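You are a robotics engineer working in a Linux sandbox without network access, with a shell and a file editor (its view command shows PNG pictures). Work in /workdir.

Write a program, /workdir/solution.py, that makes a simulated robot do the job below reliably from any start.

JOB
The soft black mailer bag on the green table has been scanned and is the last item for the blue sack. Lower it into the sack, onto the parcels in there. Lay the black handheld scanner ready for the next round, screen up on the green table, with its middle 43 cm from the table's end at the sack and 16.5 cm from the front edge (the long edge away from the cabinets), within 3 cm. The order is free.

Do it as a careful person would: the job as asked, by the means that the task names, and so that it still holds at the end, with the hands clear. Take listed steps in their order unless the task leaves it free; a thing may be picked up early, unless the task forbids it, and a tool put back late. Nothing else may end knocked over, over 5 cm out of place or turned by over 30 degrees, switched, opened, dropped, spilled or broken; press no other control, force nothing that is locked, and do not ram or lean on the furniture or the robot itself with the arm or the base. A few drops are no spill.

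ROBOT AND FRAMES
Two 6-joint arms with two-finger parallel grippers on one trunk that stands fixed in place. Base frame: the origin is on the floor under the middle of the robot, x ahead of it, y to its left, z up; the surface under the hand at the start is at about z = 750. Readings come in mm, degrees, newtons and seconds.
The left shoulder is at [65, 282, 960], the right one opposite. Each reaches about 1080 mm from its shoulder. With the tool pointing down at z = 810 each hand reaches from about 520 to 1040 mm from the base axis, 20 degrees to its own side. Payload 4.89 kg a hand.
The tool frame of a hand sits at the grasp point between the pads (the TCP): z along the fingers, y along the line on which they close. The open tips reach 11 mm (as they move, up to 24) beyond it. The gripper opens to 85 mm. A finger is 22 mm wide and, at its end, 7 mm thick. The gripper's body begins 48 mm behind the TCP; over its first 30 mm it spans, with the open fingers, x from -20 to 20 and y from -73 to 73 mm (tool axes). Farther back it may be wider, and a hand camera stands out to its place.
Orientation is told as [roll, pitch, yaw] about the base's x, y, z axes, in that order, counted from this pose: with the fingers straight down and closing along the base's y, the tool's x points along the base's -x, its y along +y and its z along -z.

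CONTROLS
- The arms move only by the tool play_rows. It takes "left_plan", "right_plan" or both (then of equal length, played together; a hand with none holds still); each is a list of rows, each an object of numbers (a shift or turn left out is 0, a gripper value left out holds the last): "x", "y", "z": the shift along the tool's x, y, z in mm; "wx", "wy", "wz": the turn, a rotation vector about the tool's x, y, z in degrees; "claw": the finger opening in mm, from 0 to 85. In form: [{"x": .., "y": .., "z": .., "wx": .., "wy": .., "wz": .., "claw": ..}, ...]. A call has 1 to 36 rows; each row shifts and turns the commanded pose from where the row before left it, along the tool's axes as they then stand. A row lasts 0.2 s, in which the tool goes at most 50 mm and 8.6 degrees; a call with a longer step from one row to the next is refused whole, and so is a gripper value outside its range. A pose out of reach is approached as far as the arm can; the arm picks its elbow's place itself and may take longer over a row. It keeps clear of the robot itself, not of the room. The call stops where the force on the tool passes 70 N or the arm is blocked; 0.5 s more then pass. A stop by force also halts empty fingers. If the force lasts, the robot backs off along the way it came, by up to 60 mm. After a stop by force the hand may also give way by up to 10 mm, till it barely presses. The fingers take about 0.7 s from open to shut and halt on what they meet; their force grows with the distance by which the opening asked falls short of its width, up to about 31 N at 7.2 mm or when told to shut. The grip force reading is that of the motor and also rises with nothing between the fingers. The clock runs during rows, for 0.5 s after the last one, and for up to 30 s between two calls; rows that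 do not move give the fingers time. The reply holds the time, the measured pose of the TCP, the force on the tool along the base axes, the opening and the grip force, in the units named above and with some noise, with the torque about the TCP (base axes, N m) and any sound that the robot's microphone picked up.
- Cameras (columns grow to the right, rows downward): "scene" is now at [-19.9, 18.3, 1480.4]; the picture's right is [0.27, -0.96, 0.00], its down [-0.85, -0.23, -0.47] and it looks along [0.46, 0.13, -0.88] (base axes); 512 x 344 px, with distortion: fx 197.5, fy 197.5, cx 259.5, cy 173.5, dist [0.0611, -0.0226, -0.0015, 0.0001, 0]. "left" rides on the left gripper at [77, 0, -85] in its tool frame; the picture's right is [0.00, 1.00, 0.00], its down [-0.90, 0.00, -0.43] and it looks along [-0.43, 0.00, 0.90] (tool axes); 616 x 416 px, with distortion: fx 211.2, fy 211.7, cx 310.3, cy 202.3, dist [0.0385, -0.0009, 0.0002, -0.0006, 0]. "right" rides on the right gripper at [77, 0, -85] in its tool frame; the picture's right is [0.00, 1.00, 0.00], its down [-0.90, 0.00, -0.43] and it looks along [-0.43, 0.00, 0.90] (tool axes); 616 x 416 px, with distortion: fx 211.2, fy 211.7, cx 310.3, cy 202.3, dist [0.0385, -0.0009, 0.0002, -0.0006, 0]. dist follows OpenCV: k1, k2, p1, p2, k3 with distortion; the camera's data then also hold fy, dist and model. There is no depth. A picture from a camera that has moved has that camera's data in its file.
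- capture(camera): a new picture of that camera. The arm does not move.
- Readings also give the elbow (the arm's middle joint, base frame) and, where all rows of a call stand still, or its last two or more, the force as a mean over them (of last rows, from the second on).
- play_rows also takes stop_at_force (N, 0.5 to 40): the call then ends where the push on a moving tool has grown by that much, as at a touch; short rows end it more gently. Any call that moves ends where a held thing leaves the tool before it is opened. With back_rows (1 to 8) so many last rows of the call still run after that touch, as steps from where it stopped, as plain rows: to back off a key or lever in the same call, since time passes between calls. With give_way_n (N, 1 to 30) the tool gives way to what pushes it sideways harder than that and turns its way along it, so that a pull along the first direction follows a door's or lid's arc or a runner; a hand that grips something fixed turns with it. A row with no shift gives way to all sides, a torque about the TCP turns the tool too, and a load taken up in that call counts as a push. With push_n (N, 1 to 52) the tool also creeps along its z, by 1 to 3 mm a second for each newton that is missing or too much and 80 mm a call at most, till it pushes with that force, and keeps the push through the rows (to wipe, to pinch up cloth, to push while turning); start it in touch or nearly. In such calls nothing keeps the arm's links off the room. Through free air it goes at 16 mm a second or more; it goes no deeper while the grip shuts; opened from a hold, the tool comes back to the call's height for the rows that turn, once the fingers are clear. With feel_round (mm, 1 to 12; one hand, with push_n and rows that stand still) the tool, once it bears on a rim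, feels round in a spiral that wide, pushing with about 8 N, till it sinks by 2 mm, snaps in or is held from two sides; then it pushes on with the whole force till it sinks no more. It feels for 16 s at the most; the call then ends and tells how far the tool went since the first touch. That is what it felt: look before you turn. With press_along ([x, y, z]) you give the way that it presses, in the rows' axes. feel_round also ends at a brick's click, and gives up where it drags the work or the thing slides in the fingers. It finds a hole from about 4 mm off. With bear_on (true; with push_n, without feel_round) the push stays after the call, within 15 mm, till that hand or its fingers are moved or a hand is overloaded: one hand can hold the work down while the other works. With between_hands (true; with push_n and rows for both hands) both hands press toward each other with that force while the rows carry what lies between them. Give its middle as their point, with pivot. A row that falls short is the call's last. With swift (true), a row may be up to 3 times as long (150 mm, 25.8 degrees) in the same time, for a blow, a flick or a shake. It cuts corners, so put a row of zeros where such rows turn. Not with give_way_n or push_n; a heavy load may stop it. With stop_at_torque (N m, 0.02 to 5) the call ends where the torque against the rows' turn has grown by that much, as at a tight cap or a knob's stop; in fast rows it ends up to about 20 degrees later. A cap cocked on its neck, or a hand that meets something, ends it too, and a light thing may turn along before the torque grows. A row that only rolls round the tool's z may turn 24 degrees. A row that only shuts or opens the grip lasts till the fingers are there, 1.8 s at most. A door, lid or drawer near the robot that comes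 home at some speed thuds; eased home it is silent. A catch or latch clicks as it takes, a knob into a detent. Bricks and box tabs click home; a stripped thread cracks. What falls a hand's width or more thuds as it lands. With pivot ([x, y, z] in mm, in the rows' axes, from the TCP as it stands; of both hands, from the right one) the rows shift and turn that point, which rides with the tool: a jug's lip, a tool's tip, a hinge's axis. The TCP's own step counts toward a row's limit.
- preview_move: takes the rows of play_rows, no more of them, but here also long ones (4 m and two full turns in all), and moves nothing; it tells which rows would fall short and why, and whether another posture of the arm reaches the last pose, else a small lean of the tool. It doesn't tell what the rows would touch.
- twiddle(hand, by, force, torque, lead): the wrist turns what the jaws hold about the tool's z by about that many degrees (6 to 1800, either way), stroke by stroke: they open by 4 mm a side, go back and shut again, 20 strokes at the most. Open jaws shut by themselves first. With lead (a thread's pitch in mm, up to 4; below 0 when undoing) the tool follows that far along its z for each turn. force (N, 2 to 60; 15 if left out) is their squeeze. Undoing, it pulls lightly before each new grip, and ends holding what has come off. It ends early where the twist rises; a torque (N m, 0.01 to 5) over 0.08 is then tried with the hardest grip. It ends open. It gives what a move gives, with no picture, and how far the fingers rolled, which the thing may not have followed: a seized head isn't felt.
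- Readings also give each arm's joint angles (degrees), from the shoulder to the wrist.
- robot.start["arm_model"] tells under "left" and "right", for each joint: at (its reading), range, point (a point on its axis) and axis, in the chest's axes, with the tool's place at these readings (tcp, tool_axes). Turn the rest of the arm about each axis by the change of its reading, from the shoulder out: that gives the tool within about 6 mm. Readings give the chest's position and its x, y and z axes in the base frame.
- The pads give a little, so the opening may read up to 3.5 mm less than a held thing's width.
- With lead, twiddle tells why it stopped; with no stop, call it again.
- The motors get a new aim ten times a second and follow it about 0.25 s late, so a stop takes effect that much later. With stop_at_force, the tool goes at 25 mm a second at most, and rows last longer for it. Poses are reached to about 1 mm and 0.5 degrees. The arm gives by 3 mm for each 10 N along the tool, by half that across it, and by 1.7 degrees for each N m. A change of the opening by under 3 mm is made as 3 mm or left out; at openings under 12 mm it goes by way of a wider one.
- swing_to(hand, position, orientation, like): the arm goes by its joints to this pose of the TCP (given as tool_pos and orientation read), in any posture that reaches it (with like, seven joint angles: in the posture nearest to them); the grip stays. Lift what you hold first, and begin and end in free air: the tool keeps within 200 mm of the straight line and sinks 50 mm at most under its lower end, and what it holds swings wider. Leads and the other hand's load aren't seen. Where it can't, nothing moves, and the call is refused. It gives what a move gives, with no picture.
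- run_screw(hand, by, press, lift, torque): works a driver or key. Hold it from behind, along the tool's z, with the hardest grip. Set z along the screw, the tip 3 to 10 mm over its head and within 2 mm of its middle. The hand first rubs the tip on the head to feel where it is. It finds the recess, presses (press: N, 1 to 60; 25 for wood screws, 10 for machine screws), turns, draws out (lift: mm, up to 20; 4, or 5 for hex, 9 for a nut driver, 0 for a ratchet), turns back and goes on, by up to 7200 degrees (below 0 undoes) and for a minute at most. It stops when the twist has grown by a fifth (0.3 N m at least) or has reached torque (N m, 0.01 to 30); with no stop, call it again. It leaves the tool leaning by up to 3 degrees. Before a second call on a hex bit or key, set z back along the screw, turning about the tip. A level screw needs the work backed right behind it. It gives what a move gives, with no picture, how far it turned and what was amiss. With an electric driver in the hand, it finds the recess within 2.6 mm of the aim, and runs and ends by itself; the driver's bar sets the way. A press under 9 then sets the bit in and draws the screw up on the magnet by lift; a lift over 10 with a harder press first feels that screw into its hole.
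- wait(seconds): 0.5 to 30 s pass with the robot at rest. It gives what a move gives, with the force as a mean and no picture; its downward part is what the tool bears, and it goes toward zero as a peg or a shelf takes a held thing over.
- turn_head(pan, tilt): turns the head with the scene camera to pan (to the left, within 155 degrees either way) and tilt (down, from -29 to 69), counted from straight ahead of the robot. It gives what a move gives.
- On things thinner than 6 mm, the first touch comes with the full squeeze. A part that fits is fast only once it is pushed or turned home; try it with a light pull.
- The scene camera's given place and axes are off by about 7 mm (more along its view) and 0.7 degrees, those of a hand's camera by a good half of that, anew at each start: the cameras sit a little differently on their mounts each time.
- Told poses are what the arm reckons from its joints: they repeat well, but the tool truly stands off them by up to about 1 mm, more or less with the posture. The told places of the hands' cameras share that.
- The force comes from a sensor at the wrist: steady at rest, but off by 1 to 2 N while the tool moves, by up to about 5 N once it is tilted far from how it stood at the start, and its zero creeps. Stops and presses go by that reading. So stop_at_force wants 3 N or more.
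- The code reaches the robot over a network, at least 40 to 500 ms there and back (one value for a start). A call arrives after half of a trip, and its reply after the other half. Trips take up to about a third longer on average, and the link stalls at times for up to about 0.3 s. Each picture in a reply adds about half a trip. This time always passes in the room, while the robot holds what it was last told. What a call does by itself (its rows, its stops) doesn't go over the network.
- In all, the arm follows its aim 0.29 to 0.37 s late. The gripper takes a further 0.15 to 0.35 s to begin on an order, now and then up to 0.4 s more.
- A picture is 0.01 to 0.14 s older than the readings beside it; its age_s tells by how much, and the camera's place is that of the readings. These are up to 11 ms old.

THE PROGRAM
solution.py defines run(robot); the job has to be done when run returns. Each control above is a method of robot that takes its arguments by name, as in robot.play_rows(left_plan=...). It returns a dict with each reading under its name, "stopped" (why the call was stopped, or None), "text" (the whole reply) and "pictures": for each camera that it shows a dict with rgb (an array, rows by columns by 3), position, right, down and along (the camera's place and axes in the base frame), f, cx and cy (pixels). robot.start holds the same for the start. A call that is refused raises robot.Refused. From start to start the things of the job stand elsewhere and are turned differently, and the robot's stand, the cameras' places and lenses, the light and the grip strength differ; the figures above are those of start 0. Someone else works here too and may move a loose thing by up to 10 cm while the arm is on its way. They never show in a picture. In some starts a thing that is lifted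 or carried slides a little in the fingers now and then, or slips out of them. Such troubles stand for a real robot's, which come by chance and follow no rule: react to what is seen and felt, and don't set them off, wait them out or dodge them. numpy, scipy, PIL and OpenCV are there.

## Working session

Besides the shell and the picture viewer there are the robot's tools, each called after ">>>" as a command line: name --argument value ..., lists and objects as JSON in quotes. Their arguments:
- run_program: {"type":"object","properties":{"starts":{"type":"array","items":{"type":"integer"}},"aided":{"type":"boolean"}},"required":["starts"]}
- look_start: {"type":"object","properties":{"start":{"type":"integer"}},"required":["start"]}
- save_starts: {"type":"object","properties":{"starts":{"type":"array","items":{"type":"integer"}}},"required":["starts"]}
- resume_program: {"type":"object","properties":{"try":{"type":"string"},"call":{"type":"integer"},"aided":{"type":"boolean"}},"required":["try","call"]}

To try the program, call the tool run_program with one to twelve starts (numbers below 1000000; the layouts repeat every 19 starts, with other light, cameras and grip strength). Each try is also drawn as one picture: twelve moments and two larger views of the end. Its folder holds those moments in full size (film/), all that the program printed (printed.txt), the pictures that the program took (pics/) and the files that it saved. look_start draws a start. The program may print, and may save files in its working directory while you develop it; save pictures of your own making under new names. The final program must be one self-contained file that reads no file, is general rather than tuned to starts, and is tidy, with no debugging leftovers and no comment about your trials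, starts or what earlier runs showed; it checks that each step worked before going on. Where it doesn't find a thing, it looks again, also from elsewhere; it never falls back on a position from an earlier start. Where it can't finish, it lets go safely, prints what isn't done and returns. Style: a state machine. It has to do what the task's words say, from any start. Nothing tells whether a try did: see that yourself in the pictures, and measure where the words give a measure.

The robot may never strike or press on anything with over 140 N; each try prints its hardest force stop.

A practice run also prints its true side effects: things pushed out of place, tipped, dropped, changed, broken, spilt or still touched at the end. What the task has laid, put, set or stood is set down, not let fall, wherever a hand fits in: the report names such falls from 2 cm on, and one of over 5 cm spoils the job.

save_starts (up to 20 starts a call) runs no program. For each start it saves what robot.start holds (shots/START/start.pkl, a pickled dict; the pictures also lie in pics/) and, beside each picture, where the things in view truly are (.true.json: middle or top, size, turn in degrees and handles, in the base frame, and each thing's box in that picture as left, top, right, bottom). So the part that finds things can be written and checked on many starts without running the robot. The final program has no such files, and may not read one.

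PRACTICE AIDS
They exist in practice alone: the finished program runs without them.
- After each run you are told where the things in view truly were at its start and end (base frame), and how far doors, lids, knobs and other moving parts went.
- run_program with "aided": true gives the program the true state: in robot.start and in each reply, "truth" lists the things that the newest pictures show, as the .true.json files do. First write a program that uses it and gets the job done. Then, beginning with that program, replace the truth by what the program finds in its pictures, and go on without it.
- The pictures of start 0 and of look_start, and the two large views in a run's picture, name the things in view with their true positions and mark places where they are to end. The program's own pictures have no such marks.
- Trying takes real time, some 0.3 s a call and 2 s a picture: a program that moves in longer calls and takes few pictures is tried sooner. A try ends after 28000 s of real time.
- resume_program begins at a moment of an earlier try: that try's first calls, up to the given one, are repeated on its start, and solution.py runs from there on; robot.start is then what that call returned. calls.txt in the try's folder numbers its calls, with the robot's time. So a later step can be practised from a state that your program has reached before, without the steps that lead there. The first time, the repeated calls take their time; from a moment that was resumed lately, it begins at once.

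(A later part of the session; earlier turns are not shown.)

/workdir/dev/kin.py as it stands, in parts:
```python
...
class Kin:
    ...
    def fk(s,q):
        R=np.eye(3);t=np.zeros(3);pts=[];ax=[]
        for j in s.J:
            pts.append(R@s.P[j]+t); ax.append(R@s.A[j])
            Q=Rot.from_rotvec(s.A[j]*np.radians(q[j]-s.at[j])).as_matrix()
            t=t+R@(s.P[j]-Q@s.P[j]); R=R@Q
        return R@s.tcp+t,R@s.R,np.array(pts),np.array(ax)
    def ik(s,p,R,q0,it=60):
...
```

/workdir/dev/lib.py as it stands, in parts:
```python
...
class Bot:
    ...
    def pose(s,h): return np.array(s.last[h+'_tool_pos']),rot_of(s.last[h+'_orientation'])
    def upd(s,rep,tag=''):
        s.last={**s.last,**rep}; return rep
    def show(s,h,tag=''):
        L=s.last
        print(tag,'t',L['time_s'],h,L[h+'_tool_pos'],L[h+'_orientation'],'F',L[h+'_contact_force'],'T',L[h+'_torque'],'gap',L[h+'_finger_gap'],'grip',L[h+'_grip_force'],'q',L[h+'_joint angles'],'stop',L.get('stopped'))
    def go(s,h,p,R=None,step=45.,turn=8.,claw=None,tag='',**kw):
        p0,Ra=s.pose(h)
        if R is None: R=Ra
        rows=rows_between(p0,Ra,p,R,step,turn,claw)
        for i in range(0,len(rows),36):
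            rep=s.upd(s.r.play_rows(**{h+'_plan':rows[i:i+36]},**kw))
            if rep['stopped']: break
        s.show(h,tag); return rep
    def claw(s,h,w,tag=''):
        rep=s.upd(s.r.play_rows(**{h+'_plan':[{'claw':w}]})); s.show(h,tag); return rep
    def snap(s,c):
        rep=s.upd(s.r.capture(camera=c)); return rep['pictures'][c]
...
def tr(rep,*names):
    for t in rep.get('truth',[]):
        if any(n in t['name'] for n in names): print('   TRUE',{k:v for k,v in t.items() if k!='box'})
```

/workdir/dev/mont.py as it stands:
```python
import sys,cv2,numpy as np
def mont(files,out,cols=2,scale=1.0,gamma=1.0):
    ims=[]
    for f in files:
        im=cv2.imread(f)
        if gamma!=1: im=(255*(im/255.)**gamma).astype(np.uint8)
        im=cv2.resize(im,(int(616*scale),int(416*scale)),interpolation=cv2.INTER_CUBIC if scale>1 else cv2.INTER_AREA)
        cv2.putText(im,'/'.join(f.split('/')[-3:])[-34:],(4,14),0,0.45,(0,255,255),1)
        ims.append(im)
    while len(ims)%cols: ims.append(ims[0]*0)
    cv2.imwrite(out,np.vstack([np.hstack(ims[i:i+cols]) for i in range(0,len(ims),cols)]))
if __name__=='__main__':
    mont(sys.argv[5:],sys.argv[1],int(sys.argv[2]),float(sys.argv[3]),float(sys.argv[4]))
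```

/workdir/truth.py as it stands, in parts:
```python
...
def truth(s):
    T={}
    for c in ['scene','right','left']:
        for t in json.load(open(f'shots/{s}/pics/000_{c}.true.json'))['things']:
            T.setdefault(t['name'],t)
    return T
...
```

```bash
cd /workdir; P=$(ls -d runs/* | tail -1); echo $P; cat $P/printed.txt | sed "s/'//g; s/\.0\b//g; s/TRUE {name: //" | cut -c1-170 ; python3 dev/mont.py pics/b.png 4 0.7 0.7 $(ls $P/pics/*.png | grep -v 000_ | tail -11)
```

```text
runs/007_start0
 t 36.4 left [790.1, 470.6, 950.3] [0.2, -0.1, 2.3] F [0.3, -0.5, -1.9] T [0.06, 0.04, 0.01] gap 24.8 grip 31 q [-14.5, 35.1, 0, 72, 107.2, 90.2, -12.2] stop None
 t 39.4 left [779.9, 449.6, 680.3] [14.9, -0.1, 1.7] F [0.4, 0, -2.2] T [-0.02, 0.06, 0.01] gap 24.8 grip 30.1 q [-8.1, 55.1, 0, 83.2, 140, 104.8, -6.6] stop None
   black mailer bag, centre: [780, 473, 582], corners: [[898, 481, 554], [884, 492, 558], [659, 466, 613], [671, 455, 609]], top_z: 704}
   blue sack, centre: [815, 476, 321], corners: [[1036, 699, 490], [641, 680, 541], [611, 224, 536], [899, 224, 525]], top_z: 660}
 t 43.2 left [754.1, 451.2, 479.8] [35, -0.1, 2.2] F [-1.4, -0.6, -2.6] T [0.04, -0.11, -0.09] gap 24.8 grip 31 q [-2.2, 80.7, 0, 72.8, 153.5, 125, 0.1] stop None
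   black mailer bag, centre: [753, 502, 393], corners: [[870, 517, 367], [764, 559, 309], [633, 485, 422], [732, 437, 490]], top_z: 500}
   blue sack, centre: [815, 476, 321], corners: [[1036, 699, 490], [641, 680, 541], [611, 224, 536], [899, 224, 525]], top_z: 660}
 t 46.2 left [754.6, 449.6, 437.3] [35.4, 0, 2.2] F [-1.9, -1.4, -0.6] T [0.12, -0.12, -0.09] gap 24.8 grip 31.6 q [-1.9, 86.3, 0, 67.7, 153.7, 125.4, 0.4] stop stopped i
   black mailer bag, centre: [753, 503, 354], corners: [[870, 518, 327], [749, 565, 265], [633, 485, 382], [733, 435, 448]], top_z: 458}
   blue sack, centre: [810, 474, 318], corners: [[1039, 346, 533], [1007, 712, 508], [531, 508, 491], [605, 221, 510]], top_z: 655}
 t 49.2 left [754.4, 420.3, 400.4] [40.1, 0.2, 1.9] F [-2.4, -0.8, -0.4] T [0.06, -0.12, -0.11] gap 24.8 grip 30.9 q [1.8, 92.8, 0, 59.9, 149.4, 130, 4.7] stop None
   black mailer bag, centre: [750, 490, 329], corners: [[866, 517, 309], [742, 580, 252], [632, 460, 352], [756, 403, 405]], top_z: 420}
   blue sack, centre: [805, 459, 314], corners: [[1032, 681, 495], [652, 661, 3], [573, 213, 504], [875, 205, 500]], top_z: 659}
 t 52.1 left [755, 399.7, 360.3] [40.2, -0.2, 2.2] F [-2.5, -0.5, 0.9] T [0.35, -0.22, -0.04] gap 24.8 grip 30.2 q [3.5, 98.6, 0, 52.4, 146.4, 130, 7.4] stop None
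   black mailer bag, centre: [749, 479, 304], corners: [[862, 521, 308], [738, 586, 253], [633, 438, 309], [757, 383, 364]], top_z: 379}
   blue sack, centre: [804, 453, 313], corners: [[1030, 675, 497], [652, 661, 4], [592, 180, 495], [873, 188, 504]], top_z: 660}
 t 54.3 left [755, 399.9, 359.2] [39.8, -0.2, 2.1] F [-1.8, -0.3, -1.3] T [0.12, -0.13, -0.13] gap 85.2 grip 0.1 q [3.3, 98.7, 0, 52.5, 146.7, 129.6, 7.1] stop None
   black mailer bag, centre: [744, 474, 292], corners: [[852, 521, 320], [734, 586, 253], [635, 422, 263], [747, 365, 348]], top_z: 351}
   blue sack, centre: [804, 454, 314], corners: [[1030, 676, 497], [652, 661, 4], [592, 181, 497], [873, 189, 505]], top_z: 660}
 t 56.9 left [755, 384.9, 325] [35, 0.1, 1.9] F [-1.4, -0.5, -1.1] T [0.11, -0.11, -0.09] gap 85.2 grip 0.4 q [3.2, 102.1, 0, 48.3, 146.7, 124.9, 6.3] stop None
   black mailer bag, centre: [741, 468, 275], corners: [[845, 508, 322], [733, 586, 256], [635, 422, 227], [741, 348, 306]], top_z: 326}
   blue sack, centre: [804, 455, 314], corners: [[1030, 677, 497], [652, 661, 3], [592, 183, 498], [874, 190, 506]], top_z: 660}
 t 59.4 left [755.3, 350.4, 330.4] [25.1, 0.1, 1.9] F [-1.1, 0, -0.2] T [0.06, -0.09, -0.05] gap 85.2 grip 0.1 q [3.1, 98.3, 0, 53.2, 149.1, 115, 5.5] stop None
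   black mailer bag, centre: [722, 472, 257], corners: [[825, 525, 292], [694, 589, 248], [616, 414, 223], [748, 351, 266]], top_z: 299}
   blue sack, centre: [804, 457, 317], corners: [[1031, 683, 497], [652, 661, 5], [591, 186, 506], [873, 195, 515]], top_z: 661}
 t 62.2 left [755.1, 350.4, 419.5] [9.9, 0.1, 1.8] F [-0.5, -0.6, -0.8] T [0.11, -0.05, -0.02] gap 85.2 grip 0.2 q [-1.9, 83.1, 0, 71, 154.1, 99.9, 0] stop None
   black mailer bag, centre: [722, 472, 257], corners: [[825, 526, 291], [694, 589, 248], [616, 414, 223], [748, 351, 266]], top_z: 299}
   blue sack, centre: [811, 474, 320], corners: [[1034, 699, 490], [639, 671, 541], [583, 244, 533], [889, 224, 527]], top_z: 660}
 t 65.3 left [798.9, 460.2, 599.8] [0.1, -0.1, 2] F [0.5, -0.2, -0.2] T [0.04, 0.07, -0.02] gap 85.2 grip 0 q [-13.5, 63.9, 0, 77.3, 141.3, 90.1, -11.5] stop None
   black mailer bag, centre: [722, 472, 257], corners: [[825, 526, 291], [694, 589, 248], [616, 414, 223], [748, 351, 266]], top_z: 299}
   blue sack, centre: [814, 476, 320], corners: [[1036, 699, 490], [641, 678, 541], [609, 222, 534], [897, 223, 525]], top_z: 660}
 t 68.9 left [800, 460.6, 900.2] [-0.4, 0, 2] F [0.5, -0.1, -0.4] T [0.03, 0.07, -0.03] gap 85.2 grip 0 q [-13.7, 38.8, 0, 73.5, 112.2, 89.6, -11.7] stop None
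   black mailer bag, centre: [722, 472, 257], corners: [[825, 526, 291], [694, 589, 248], [616, 414, 223], [748, 351, 266]], top_z: 299}
   blue sack, centre: [814, 476, 320], corners: [[1036, 699, 490], [641, 678, 541], [609, 222, 534], [897, 223, 525]], top_z: 660}
```

View /workdir/pics/b.png

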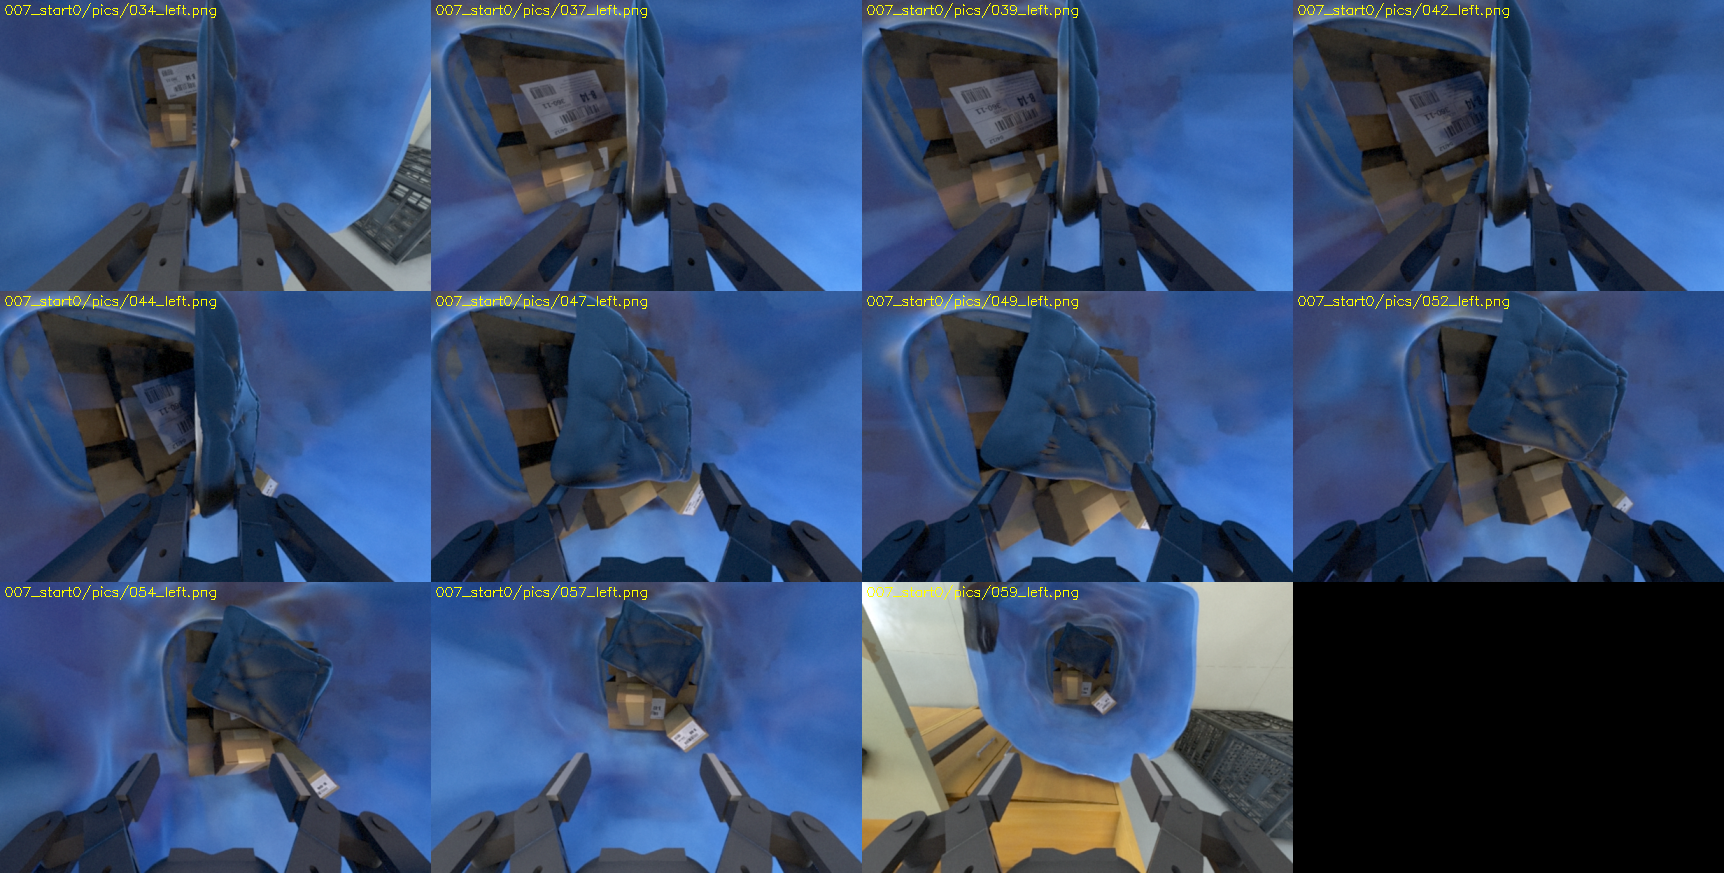

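```bash
cd /workdir; cat > /tmp/t.py <<'E'
import sys; sys.path.insert(0,'dev'); sys.path.insert(0,'.')
from kin import *; from lib import frame; from truth import truth
np.set_printoptions(precision=0,suppress=True,linewidth=200)
def R_(lean,yaw=53):
    a=np.array([np.cos(np.radians(yaw)),np.sin(np.radians(yaw)),0]); s,c=np.sin(np.radians(lean)),np.cos(np.radians(lean))
    z=a*s+[0,0,-c]; x=a*c+[0,0,s]
    return np.c_[x,np.cross(z,x),z],a
for s in range(19):
    T=truth(s); c=np.array(T['handheld scanner']['centre'])
    for lean in range(0,65,5):
        R,a=R_(lean); p=c-25*a+[0,0,10]
        q,e=KR.ik(p,R,[10,50,0,60,110,90,130])
        if e<1 and q[3]>20: break
    pts=KR.fk(q)[2]
    print(s,c,lean,q,'w1',pts[3],'elbow',pts[2])
for off in([0,0,0],[-50,-50,0],[50,50,0],[-50,50,0]):
  for lean in(0,20,45):
    for yaw in(53,90):
        R,a=R_(lean,yaw); p=np.array([473,-235,770])+off-25*a
        q,e=KR.ik(p,R,[10,20,0,110,140,90,130]); print(off,lean,yaw,round(e),q,KR.fk(q)[2][3])
E
python3 /tmp/t.py
```

```text
0 [886.   7. 760.] 0 [ 18.  75.   0.  24.  99.  90. 145.] w1 [ 816. -165. 1012.] elbow [ 447. -286. 1072.]
1 [ 845. -271.  760.] 0 [ -0.  52.   0.  70. 122.  90. 127.] w1 [ 729. -417. 1012.] elbow [ 397. -415. 1220.]
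2 [ 699. -185.  760.] 0 [  7.  39.   0.  96. 135.  90. 134.] w1 [ 601. -344. 1012.] elbow [ 326. -379. 1289.]
3 [816.  38. 760.] 0 [ 22.  64.   0.  46. 110.  90. 149.] w1 [ 755. -137. 1012.] elbow [ 412. -273. 1146.]
4 [987. 101. 760.] 45 [ 16.  86.   0.  21. 145.  65. 152.] w1 [ 828. -199.  879.] elbow [ 466. -300.  993.]
5 [896.  51. 760.] 10 [ 19.  73.   0.  29. 111.  84. 147.] w1 [ 804. -155.  994.] elbow [ 443. -280. 1081.]
6 [ 767. -150.  760.] 0 [  9.  47.   0.  80. 127.  90. 136.] w1 [ 674. -312. 1012.] elbow [ 366. -362. 1249.]
7 [714. 127. 760.] 0 [ 30.  59.   0.  57. 115.  90. 157.] w1 [ 677.  -53. 1012.] elbow [ 370. -231. 1180.]
8 [752. -56. 760.] 0 [ 17.  50.   0.  75. 125.  90. 144.] w1 [ 678. -226. 1012.] elbow [ 369. -320. 1234.]
9 [814. -95. 760.] 0 [ 13.  55.   0.  65. 120.  90. 140.] w1 [ 730. -261. 1012.] elbow [ 397. -336. 1205.]
10 [ 884. -196.  760.] 0 [  5.  60.   0.  55. 114.  90. 132.] w1 [ 780. -351. 1012.] elbow [ 425. -382. 1175.]
11 [728.  93. 760.] 0 [ 28.  57.   0.  60. 117.  90. 155.] w1 [ 683.  -86. 1012.] elbow [ 374. -248. 1190.]
12 [1028.  -10.  760.] 45 [  8.  84.   0.  24. 143.  60. 145.] w1 [ 847. -304.  883.] elbow [ 478. -355. 1006.]
13 [840. -82. 760.] 0 [ 13.  59.   0.  57. 115.  90. 140.] w1 [ 757. -249. 1012.] elbow [ 412. -330. 1180.]
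14 [ 833. -132.  760.] 0 [ 10.  55.   0.  64. 119.  90. 137.] w1 [ 741. -294. 1012.] elbow [ 403. -353. 1202.]
15 [ 836. -134.  760.] 0 [ 10.  56.   0.  63. 119.  90. 137.] w1 [ 744. -296. 1012.] elbow [ 405. -354. 1200.]
16 [802. 147. 760.] 0 [ 28.  76.   0.  22.  98.  90. 155.] w1 [ 760.  -32. 1012.] elbow [ 418. -217. 1066.]
17 [860.  13. 760.] 0 [ 19.  69.   0.  35. 105.  90. 146.] w1 [ 792. -160. 1012.] elbow [ 433. -284. 1111.]
18 [731.  30. 760.] 0 [ 23.  53.   0.  69. 121.  90. 150.] w1 [ 675. -146. 1012.] elbow [ 368. -279. 1217.]
[0, 0, 0] 0 53 0 [  4.  18.   0. 135. 154.  90. 131.] [ 368. -389. 1012.]
[0, 0, 0] 0 90 0 [  4.  20.   0. 133. 153.  90.  94.] [ 381. -393. 1012.]
[0, 0, 0] 20 53 0 [ -6.  20.   0. 146. 177.  73. 123.] [ 297. -437.  979.]
[0, 0, 0] 20 90 0 [ -8.  19.   0. 137. 153.  70.  81.] [ 356. -455. 1003.]
[0, 0, 0] 45 53 0 [-21.  38.   0. 156. 209.  47. 112.] [ 219. -475.  915.]
[0, 0, 0] 45 90 0 [-20.  24.   0. 138. 143.  49.  62.] [ 340. -517.  974.]
[-50, -50, 0] 0 53 0 [ -3.  13.   0. 145. 158.  90. 124.] [ 301. -426. 1012.]
[-50, -50, 0] 0 90 0 [ -4.  14.   0. 143. 157.  90.  86.] [ 315. -430. 1012.]
[-50, -50, 0] 20 53 0 [-17.  14.   0. 156. 177.  71. 111.] [ 226. -464.  985.]
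[-50, -50, 0] 20 90 0 [-17.  13.   0. 146. 153.  71.  72.] [ 290. -484. 1008.]
[-50, -50, 0] 45 53 16 [-38.  34.   0. 164. 198.  45.  88.] [ 156. -486.  940.]
[-50, -50, 0] 45 90 0 [-31.  19.   0. 144. 136.  53.  50.] [ 281. -544.  987.]
[50, 50, 0] 0 53 0 [ 10.  24.   0. 124. 149.  90. 137.] [ 432. -347. 1012.]
[50, 50, 0] 0 90 0 [  9.  25.   0. 123. 148.  90.  99.] [ 444. -351. 1012.]
[50, 50, 0] 20 53 0 [  2.  25.   0. 136. 174.  75. 131.] [ 366. -402.  975.]
[50, 50, 0] 20 90 0 [ -1.  25.   0. 127. 152.  70.  89.] [ 421. -418.  998.]
[50, 50, 0] 45 53 0 [ -9.  39.   0. 145. 209.  51. 126.] [ 295. -452.  899.]
[50, 50, 0] 45 90 0 [-12.  30.   0. 130. 148.  46.  73.] [ 401. -485.  961.]
[-50, 50, 0] 0 53 0 [ 13.  17.   0. 138. 155.  90. 140.] [ 338. -351. 1012.]
[-50, 50, 0] 0 90 0 [ 11.  17.   0. 137. 154.  90. 101.] [ 350. -354. 1012.]
[-50, 50, 0] 20 53 0 [  3.  19.   0. 151. 183.  75. 132.] [ 267. -403.  975.]
[-50, 50, 0] 20 90 0 [ -1.  17.   0. 143. 159.  70.  89.] [ 321. -418.  998.]
[-50, 50, 0] 45 53 0 [-14.  47.   0. 161. 229.  50. 121.] [ 185. -443.  904.]
[-50, 50, 0] 45 90 0 [-15.  23.   0. 146. 154.  47.  69.] [ 296. -478.  967.]
```

```bash
cd /workdir; cat > dev/e7.py <<'E'
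def R_(lean,yaw=53):
    a=np.array([np.cos(np.radians(yaw)),np.sin(np.radians(yaw)),0]); s,c=np.sin(np.radians(lean)),np.cos(np.radians(lean))
    z=a*s+[0,0,-c]; x=a*c+[0,0,s]
    return np.c_[x,np.cross(z,x),z],a
def thing(rep,n):
    return [t for t in rep['truth'] if n in t['name']][0]
def run(robot):
    b=Bot(robot)
    S=thing(robot.start,'handheld'); T=thing(robot.start,'green table')
    c=np.array(S['centre']); lean=45 if c[0]>950 else 0
    goal=np.array(T['top'])+[-204,264,0]
    R,a=R_(lean)
    p,_=b.pose('right')
    b.go('right',[650,-200,1000],R_(0)[0])
    g=c-25*a; g[2]=770
    back=np.r_[-60*a[:2],0] if not lean else 0
    b.go('right',g-140*R[:,2]+back,R); b.snap('right'); tr(b.last,'handheld')
    c=np.array(thing(b.last,'handheld')['centre']); g=c-25*a; g[2]=770
    b.go('right',g-60*R[:,2],R); b.snap('right'); tr(b.last,'handheld')
    b.go('right',g,R,stop_at_force=5); b.snap('right'); tr(b.last,'handheld')
    b.claw('right',0); b.snap('right'); tr(b.last,'handheld')
    b.go('right',g+[0,0,40]-30*a,R,step=10); b.upd(robot.wait(seconds=.5)); b.show('right'); b.snap('right'); tr(b.last,'handheld')
    R2,a2=R_(lean,90 if lean else 53)
    b.go('right',[750,-220+goal[1]+235,850],R2,step=20); b.snap('right'); tr(b.last,'handheld')
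    b.go('right',goal-25*a2+[0,0,60],R2,step=20); b.snap('right'); tr(b.last,'handheld')
    b.go('right',goal-25*a2+[0,0,10],R2,stop_at_force=4); b.snap('right'); tr(b.last,'handheld')
    b.claw('right',85); p,_=b.pose('right')
    b.go('right',p+[0,0,100],R2,step=20); b.snap('right'); tr(b.last,'handheld')
E
cat dev/lib.py dev/e7.py > solution.py
```

```text
(no output)
```

>>> run_program --starts '[0,12]' --aided true

```text
start 0: the program ran to its end; ended at 30 s after 21 calls; force stops 0; side effects: none; picture: runs/008_start0/film.png
truly, at the start (base frame, mm): black mailer bag middle [519.0, -21.0, 874.0]; blue sack middle [815.0, 476.0, 321.0]; handheld scanner middle [886.0, 7.0, 760.0], turned -37.0 degrees; green table top [677.0, -499.0, 750.0], turned -94.0 degrees; held parcel middle [520.0, -30.0, 804.0], turned -90.0 degrees; tall parcel middle [891.0, -422.0, 843.0], turned -45.0 degrees; long parcel middle [711.0, -533.0, 787.0], turned -52.0 degrees; front scan key middle [851.0, -41.0, 770.0], slid to -0.0 (shut 0.0, open 1.0); left scan key middle [863.0, 39.0, 760.0], slid to -0.0 (shut 0.0, open 1.0); orange-taped parcel middle [1001.0, -211.0, 765.0], turned -87.0 degrees
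truly, at the end (base frame, mm): black mailer bag middle [519.0, -21.0, 874.0]; blue sack middle [815.0, 476.0, 321.0]; handheld scanner middle [473.0, -234.0, 760.0], turned -36.0 degrees; green table top [677.0, -499.0, 750.0], turned -94.0 degrees; front scan key middle [438.0, -281.0, 770.0], slid to -0.0 (shut 0.0, open 1.0); left scan key middle [450.0, -202.0, 760.0], slid to -0.0 (shut 0.0, open 1.0); right scan key middle [510.0, -246.0, 760.0], slid to -0.0 (shut 0.0, open 1.0); scanner power key middle [530.0, -219.0, 760.0], slid to -0.0 (shut 0.0, open 1.0); held parcel middle [520.0, -30.0, 804.0], turned -90.0 degrees; long parcel middle [711.0, -533.0, 787.0], turned -52.0 degrees
truly, parts that move: front scan key slides from 0 (shut) to 1 (open) mm: -0 at the start, -0 to -0 on the way, -0 at the end; left scan key slides from 0 (shut) to 1 (open) mm: -0 at the start, -0 to -0 on the way, -0 at the end; right scan key slides from 0 (shut) to 1 (open) mm: -0 at the start, -0 to -0 on the way, -0 at the end; scanner power key slides from 0 (shut) to 1 (open) mm: -0 at the start, -0 to -0 on the way, -0 at the end; left cabinet right door turns from 0 (shut) to 100 (open) degrees: 4.2 at the start, 4.2 to 4.2 on the way, 4.2 at the end
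: 0, 'foot_top_z': [750.0, 771.0]}
 t 13.2 right [871.3, -13.2, 770.1] [-0.1, -0.1, -127.2] F [-1.3, -0.6, 1.0] T [-0.08, 0.03, 0.02] gap 74.4 grip 30.8 q [18.1, 75.0, 0.0, 23.4, 98.3, 90.0, 145.4] stop None
   TRUE {'name': 'handheld scanner', 'centre': [886.0, 7.0, 760.0], 'size': [80.0, 160.0, 21.0], 'yaw': -37.0, 'tilt': 0, 'foot_top_z': [750.0, 771.0]}
 t 15.2 right [853.1, -36.9, 809.5] [-0.1, -0.2, -127.3] F [0.0, 0.2, -2.5] T [-0.07, 0.03, -0.01] gap 74.0 grip 30.6 q [17.1, 66.0, 0.0, 36.0, 101.7, 90.0, 144.3] stop None
 t 16.2 right [852.9, -37.0, 809.6] [0.2, 0.1, -126.7] F [-0.1, -0.3, -2.7] T [-0.01, 0.02, -0.02] gap 74.0 grip 30.3 q [17.1, 65.6, 0.0, 36.8, 102.6, 90.1, 143.8] stop None
   TRUE {'name': 'handheld scanner', 'centre': [868.0, -17.0, 800.0], 'size': [80.0, 160.0, 21.0], 'yaw': -36.0, 'tilt': 0, 'foot_top_z': [789.0, 811.0]}
 t 19.4 right [749.5, -219.1, 851.0] [-0.1, -0.2, -127.2] F [0.3, 0.3, -2.2] T [-0.09, 0.08, -0.01] gap 74.0 grip 30.4 q [5.6, 39.0, 0.0, 81.1, 120.0, 90.1, 132.8] stop None
   TRUE {'name': 'handheld scanner', 'centre': [764.0, -199.0, 841.0], 'size': [80.0, 160.0, 21.0], 'yaw': -37.0, 'tilt': 0, 'foot_top_z': [830.0, 852.0]}
 t 23.4 right [458.3, -254.0, 809.6] [-0.1, -0.3, -127.3] F [0.1, 0.0, -2.8] T [-0.05, 0.07, 0.0] gap 74.0 grip 30.5 q [4.6, 12.2, 0.0, 133.4, 145.4, 90.2, 131.9] stop None
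   TRUE {'name': 'handheld scanner', 'centre': [473.0, -234.0, 800.0], 'size': [80.0, 160.0, 21.0], 'yaw': -37.0, 'tilt': 0, 'foot_top_z': [789.0, 810.0]}
 t 26.2 right [458.1, -254.2, 770.3] [0.1, 0.5, -127.0] F [-0.3, -0.3, -0.8] T [0.06, -0.02, 0.0] gap 74.0 grip 30.7 q [4.3, 18.4, 0.0, 135.3, 154.1, 89.7, 131.3] stop stopped in row 2 (right hand): the force on the tool changed by as much as was asked; the commanded pose now lies on the row's line, as far along as the tool got
   TRUE {'name': 'handheld scanner', 'centre': [473.0, -234.0, 761.0], 'size': [80.0, 160.0, 21.0], 'yaw': -36.0, 'tilt': 0, 'foot_top_z': [750.0, 771.0]}
 t 27.8 right [458.1, -254.1, 770.5] [0.1, 0.3, -127.0] F [0.0, -0.4, 0.7] T [0.05, 0.0, 0.0] gap 85.2 grip 0.1 q [4.4, 18.4, 0.0, 135.2, 153.9, 89.8, 131.4] stop None
 t 29.6 right [457.6, -254.2, 870.2] [0.0, 0.1, -127.0] F [-0.2, 0.1, -0.4] T [-0.01, -0.02, -0.01] gap 85.2 grip 0.0 q [4.5, 3.6, 0.0, 130.3, 134.0, 89.9, 131.4] stop None
   TRUE {'name': 'handheld scanner', 'centre': [473.0, -234.0, 760.0], 'size': [80.0, 160.0, 21.0], 'yaw': -36.0, 'tilt': 0, 'foot_top_z': [750.0, 771.0]}

start 12: the program ran to its end; ended at 34 s after 21 calls; force stops 0; side effects: none; picture: runs/008_start12/film.png
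truly, at the start (base frame, mm): black mailer bag middle [569.0, -71.0, 874.0]; blue sack middle [865.0, 426.0, 321.0]; handheld scanner middle [1028.0, -10.0, 760.0], turned -37.0 degrees; green table top [727.0, -549.0, 750.0], turned -94.0 degrees; held parcel middle [570.0, -80.0, 804.0], turned -90.0 degrees
truly, at the end (base frame, mm): black mailer bag middle [569.0, -71.0, 874.0]; blue sack middle [865.0, 426.0, 321.0]; handheld scanner middle [523.0, -285.0, 760.0], turned 0.0 degrees; front scan key middle [523.0, -344.0, 770.0], slid to -0.0 (shut 0.0, open 1.0); right scan key middle [560.0, -272.0, 760.0], slid to -0.0 (shut 0.0, open 1.0); left scan key middle [486.0, -273.0, 760.0], slid to -0.0 (shut 0.0, open 1.0); held parcel middle [570.0, -80.0, 804.0], turned -90.0 degrees; long parcel middle [761.0, -583.0, 787.0], turned -52.0 degrees; tall parcel middle [941.0, -472.0, 843.0], turned -45.0 degrees
truly, parts that move: front scan key slides from 0 (shut) to 1 (open) mm: -0 at the start, -0 to -0 on the way, -0 at the end; left scan key slides from 0 (shut) to 1 (open) mm: -0 at the start, -0 to -0 on the way, -0 at the end; right scan key slides from 0 (shut) to 1 (open) mm: -0 at the start, -0 to -0 on the way, -0 at the end; left cabinet right door turns from 0 (shut) to 100 (open) degrees: 4.2 at the start, 4.2 to 4.2 on the way, 4.2 at the end
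ilt': 0, 'foot_top_z': [750.0, 771.0]}
 t 14.9 right [1013.5, -29.9, 770.8] [0.2, 45.1, -127.0] F [1.1, 0.8, 0.3] T [0.49, -0.37, 0.19] gap 74.0 grip 43.5 q [7.9, 83.8, 0.0, 24.4, 143.7, 60.0, 144.8] stop None
   TRUE {'name': 'handheld scanner', 'centre': [1028.0, -10.0, 760.0], 'size': [80.0, 160.0, 21.0], 'yaw': -37.0, 'tilt': 0, 'foot_top_z': [750.0, 771.0]}
 t 17.4 right [995.2, -53.5, 809.7] [-0.4, 45.0, -127.0] F [-0.7, -0.4, -3.6] T [0.1, -0.1, -0.02] gap 74.0 grip 43.0 q [6.4, 74.2, 0.0, 38.4, 146.9, 58.8, 143.1] stop None
 t 18.6 right [995.2, -53.3, 809.2] [-0.2, 44.9, -127.0] F [-0.3, -0.5, -3.8] T [0.1, -0.06, 0.02] gap 74.0 grip 43.7 q [6.5, 74.3, 0.0, 38.3, 146.8, 59.0, 143.1] stop None
   TRUE {'name': 'handheld scanner', 'centre': [1010.0, -33.0, 799.0], 'size': [80.0, 160.0, 21.0], 'yaw': -36.0, 'tilt': 0, 'foot_top_z': [788.0, 810.0]}
 t 23.2 right [749.2, -270.4, 850.4] [-0.1, 45.0, -90.1] F [0.8, -0.2, -4.0] T [0.15, 0.11, 0.11] gap 74.0 grip 43.0 q [-13.0, 39.7, 0.0, 88.6, 115.6, 46.5, 72.0] stop None
   TRUE {'name': 'handheld scanner', 'centre': [749.0, -246.0, 840.0], 'size': [80.0, 160.0, 21.0], 'yaw': 1.0, 'tilt': 0, 'foot_top_z': [829.0, 851.0]}
 t 26.9 right [523.6, -309.8, 809.6] [-0.1, 45.0, -90.1] F [1.2, -0.3, -3.9] T [0.14, 0.13, 0.18] gap 74.0 grip 43.5 q [-24.1, 21.4, 0.0, 127.9, 127.1, 49.8, 57.7] stop None
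   TRUE {'name': 'handheld scanner', 'centre': [524.0, -285.0, 799.0], 'size': [80.0, 160.0, 21.0], 'yaw': 1.0, 'tilt': 0, 'foot_top_z': [789.0, 810.0]}
 t 30.0 right [523.3, -309.3, 771.1] [-0.1, 45.1, -90.1] F [0.4, -1.2, -2.7] T [0.2, 0.03, 0.08] gap 74.0 grip 43.1 q [-24.1, 27.3, 0.0, 128.6, 133.6, 49.7, 57.6] stop stopped in row 2 (right hand): the force on the tool changed by as much as was asked; the commanded pose now lies on the row's line, as far along as the tool got
   TRUE {'name': 'handheld scanner', 'centre': [523.0, -285.0, 761.0], 'size': [80.0, 160.0, 21.0], 'yaw': 0.0, 'tilt': 0, 'foot_top_z': [750.0, 772.0]}
 t 31.9 right [523.4, -309.2, 771.3] [-0.1, 45.0, -90.1] F [0.9, -0.8, -1.4] T [0.23, 0.09, 0.13] gap 85.2 grip 0.1 q [-24.1, 27.2, 0.0, 128.6, 133.5, 49.8, 57.7] stop None
 t 33.8 right [523.1, -309.8, 870.8] [-0.1, 44.9, -90.1] F [0.4, 0.5, -0.5] T [0.02, 0.03, 0.05] gap 85.2 grip 0.1 q [-24.1, 13.0, 0.0, 125.6, 116.4, 49.9, 57.7] stop None
   TRUE {'name': 'handheld scanner', 'centre': [523.0, -285.0, 760.0], 'size': [80.0, 160.0, 21.0], 'yaw': 0.0, 'tilt': 0, 'foot_top_z': [750.0, 771.0]}
```

```bash
cd /workdir; for P in $(ls -d runs/* | tail -2); do echo $P; cat $P/printed.txt | sed "s/'//g; s/\.0\b//g; s/TRUE {name: //" | cut -c1-170 ; done;  python3 dev/mont.py pics/b.png 4 0.75 0.7 $(for P in $(ls -d runs/* | tail -2); do ls $P/pics/*.png | grep -v 000_ | sed -n '1p;2p;3p;4p;7p;9p'; done)
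```

```text
runs/008_start0
 t 4 right [649.9, -200.1, 999.1] [0, -0.2, -126.9] F [-0.1, -0.7, 0.5] T [0.1, -0.02, 0] gap 85.2 grip 0 q [8.2, 19.6, 0, 88.1, 107.5, 90.1, 135.1] stop None
 t 6 right [835, -61.3, 911] [-0.1, 0, -127.3] F [0, -0.3, 0.3] T [0.05, -0.02, 0] gap 85.2 grip 0 q [15.8, 56.3, 0, 39.9, 96.1, 89.9, 143] stop None
   handheld scanner, centre: [886, 7, 760], size: [80, 160, 21], yaw: -37, tilt: 0, foot_top_z: [750, 771]}
 t 7.5 right [871.1, -12.4, 830.8] [0.1, 0.3, -126.7] F [-0.1, -0.1, 0] T [0.03, -0.05, 0] gap 85.2 grip 0.1 q [18.2, 72.3, 0, 20.2, 92.8, 89.9, 144.9] stop None
   handheld scanner, centre: [886, 7, 760], size: [80, 160, 21], yaw: -37, tilt: 0, foot_top_z: [750, 771]}
 t 10.9 right [871.5, -13.1, 770] [-0.2, 0, -127.2] F [-0.2, -0.3, 0.4] T [0.04, -0.04, -0.01] gap 85.2 grip 0 q [18.1, 75, 0, 23.4, 98.3, 89.8, 145.3] stop None
   handheld scanner, centre: [886, 7, 760], size: [80, 160, 21], yaw: -37, tilt: 0, foot_top_z: [750, 771]}
 t 13.2 right [871.3, -13.2, 770.1] [-0.1, -0.1, -127.2] F [-1.3, -0.6, 1] T [-0.08, 0.03, 0.02] gap 74.4 grip 30.8 q [18.1, 75, 0, 23.4, 98.3, 90, 145.4] stop None
   handheld scanner, centre: [886, 7, 760], size: [80, 160, 21], yaw: -37, tilt: 0, foot_top_z: [750, 771]}
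 t 15.2 right [853.1, -36.9, 809.5] [-0.1, -0.2, -127.3] F [0, 0.2, -2.5] T [-0.07, 0.03, -0.01] gap 74 grip 30.6 q [17.1, 66, 0, 36, 101.7, 90, 144.3] stop None
 t 16.2 right [852.9, -37, 809.6] [0.2, 0.1, -126.7] F [-0.1, -0.3, -2.7] T [-0.01, 0.02, -0.02] gap 74 grip 30.3 q [17.1, 65.6, 0, 36.8, 102.6, 90.1, 143.8] stop None
   handheld scanner, centre: [868, -17, 800], size: [80, 160, 21], yaw: -36, tilt: 0, foot_top_z: [789, 811]}
 t 19.4 right [749.5, -219.1, 851] [-0.1, -0.2, -127.2] F [0.3, 0.3, -2.2] T [-0.09, 0.08, -0.01] gap 74 grip 30.4 q [5.6, 39, 0, 81.1, 120, 90.1, 132.8] stop None
   handheld scanner, centre: [764, -199, 841], size: [80, 160, 21], yaw: -37, tilt: 0, foot_top_z: [830, 852]}
 t 23.4 right [458.3, -254, 809.6] [-0.1, -0.3, -127.3] F [0.1, 0, -2.8] T [-0.05, 0.07, 0] gap 74 grip 30.5 q [4.6, 12.2, 0, 133.4, 145.4, 90.2, 131.9] stop None
   handheld scanner, centre: [473, -234, 800], size: [80, 160, 21], yaw: -37, tilt: 0, foot_top_z: [789, 810]}
 t 26.2 right [458.1, -254.2, 770.3] [0.1, 0.5, -127] F [-0.3, -0.3, -0.8] T [0.06, -0.02, 0] gap 74 grip 30.7 q [4.3, 18.4, 0, 135.3, 154.1, 89.7, 131.3] stop stopped in
   handheld scanner, centre: [473, -234, 761], size: [80, 160, 21], yaw: -36, tilt: 0, foot_top_z: [750, 771]}
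 t 27.8 right [458.1, -254.1, 770.5] [0.1, 0.3, -127] F [0, -0.4, 0.7] T [0.05, 0, 0] gap 85.2 grip 0.1 q [4.4, 18.4, 0, 135.2, 153.9, 89.8, 131.4] stop None
 t 29.6 right [457.6, -254.2, 870.2] [0, 0.1, -127] F [-0.2, 0.1, -0.4] T [-0.01, -0.02, -0.01] gap 85.2 grip 0 q [4.5, 3.6, 0, 130.3, 134, 89.9, 131.4] stop None
   handheld scanner, centre: [473, -234, 760], size: [80, 160, 21], yaw: -36, tilt: 0, foot_top_z: [750, 771]}
runs/008_start12
 t 4 right [649.8, -200.5, 1000.1] [-0.1, 0, -127.1] F [0.1, 0.1, 0.8] T [-0.03, 0.03, 0.01] gap 85.2 grip 0.1 q [8.1, 19.5, 0, 88.1, 107.5, 89.9, 135.2] stop None
 t 6.6 right [953.8, -109.6, 869.8] [0.3, 45, -126.5] F [0.8, -0.4, -1.3] T [0.13, 0.02, 0.12] gap 85.2 grip 0.1 q [2.9, 60.1, 0, 57.9, 150.7, 57.1, 139.3] stop None
   handheld scanner, centre: [1028, -10, 760], size: [80, 160, 21], yaw: -37, tilt: 0, foot_top_z: [750, 771]}
 t 8.5 right [987.3, -63.5, 811.9] [0.1, 44.9, -127.1] F [0.2, -0.7, -1.4] T [0.18, -0.05, 0.08] gap 85.2 grip 0.1 q [5.9, 71.9, 0, 43, 149.2, 59, 142.8] stop None
   handheld scanner, centre: [1028, -10, 760], size: [80, 160, 21], yaw: -37, tilt: 0, foot_top_z: [750, 771]}
 t 12.2 right [1013.7, -30, 770.7] [0.2, 44.9, -127] F [0.4, -0.5, -1.2] T [0.11, -0.02, 0.08] gap 85.2 grip 0.1 q [7.9, 83.8, 0, 24.2, 143.4, 60.2, 144.8] stop None
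   handheld scanner, centre: [1028, -10, 760], size: [80, 160, 21], yaw: -37, tilt: 0, foot_top_z: [750, 771]}
 t 14.9 right [1013.5, -29.9, 770.8] [0.2, 45.1, -127] F [1.1, 0.8, 0.3] T [0.49, -0.37, 0.19] gap 74 grip 43.5 q [7.9, 83.8, 0, 24.4, 143.7, 60, 144.8] stop None
   handheld scanner, centre: [1028, -10, 760], size: [80, 160, 21], yaw: -37, tilt: 0, foot_top_z: [750, 771]}
 t 17.4 right [995.2, -53.5, 809.7] [-0.4, 45, -127] F [-0.7, -0.4, -3.6] T [0.1, -0.1, -0.02] gap 74 grip 43 q [6.4, 74.2, 0, 38.4, 146.9, 58.8, 143.1] stop None
 t 18.6 right [995.2, -53.3, 809.2] [-0.2, 44.9, -127] F [-0.3, -0.5, -3.8] T [0.1, -0.06, 0.02] gap 74 grip 43.7 q [6.5, 74.3, 0, 38.3, 146.8, 59, 143.1] stop None
   handheld scanner, centre: [1010, -33, 799], size: [80, 160, 21], yaw: -36, tilt: 0, foot_top_z: [788, 810]}
 t 23.2 right [749.2, -270.4, 850.4] [-0.1, 45, -90.1] F [0.8, -0.2, -4] T [0.15, 0.11, 0.11] gap 74 grip 43 q [-13, 39.7, 0, 88.6, 115.6, 46.5, 72] stop None
   handheld scanner, centre: [749, -246, 840], size: [80, 160, 21], yaw: 1, tilt: 0, foot_top_z: [829, 851]}
 t 26.9 right [523.6, -309.8, 809.6] [-0.1, 45, -90.1] F [1.2, -0.3, -3.9] T [0.14, 0.13, 0.18] gap 74 grip 43.5 q [-24.1, 21.4, 0, 127.9, 127.1, 49.8, 57.7] stop None
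   handheld scanner, centre: [524, -285, 799], size: [80, 160, 21], yaw: 1, tilt: 0, foot_top_z: [789, 810]}
 t 30 right [523.3, -309.3, 771.1] [-0.1, 45.1, -90.1] F [0.4, -1.2, -2.7] T [0.2, 0.03, 0.08] gap 74 grip 43.1 q [-24.1, 27.3, 0, 128.6, 133.6, 49.7, 57.6] stop stopped 
   handheld scanner, centre: [523, -285, 761], size: [80, 160, 21], yaw: 0, tilt: 0, foot_top_z: [750, 772]}
 t 31.9 right [523.4, -309.2, 771.3] [-0.1, 45, -90.1] F [0.9, -0.8, -1.4] T [0.23, 0.09, 0.13] gap 85.2 grip 0.1 q [-24.1, 27.2, 0, 128.6, 133.5, 49.8, 57.7] stop None
 t 33.8 right [523.1, -309.8, 870.8] [-0.1, 44.9, -90.1] F [0.4, 0.5, -0.5] T [0.02, 0.03, 0.05] gap 85.2 grip 0.1 q [-24.1, 13, 0, 125.6, 116.4, 49.9, 57.7] stop None
   handheld scanner, centre: [523, -285, 760], size: [80, 160, 21], yaw: 0, tilt: 0, foot_top_z: [750, 771]}
```

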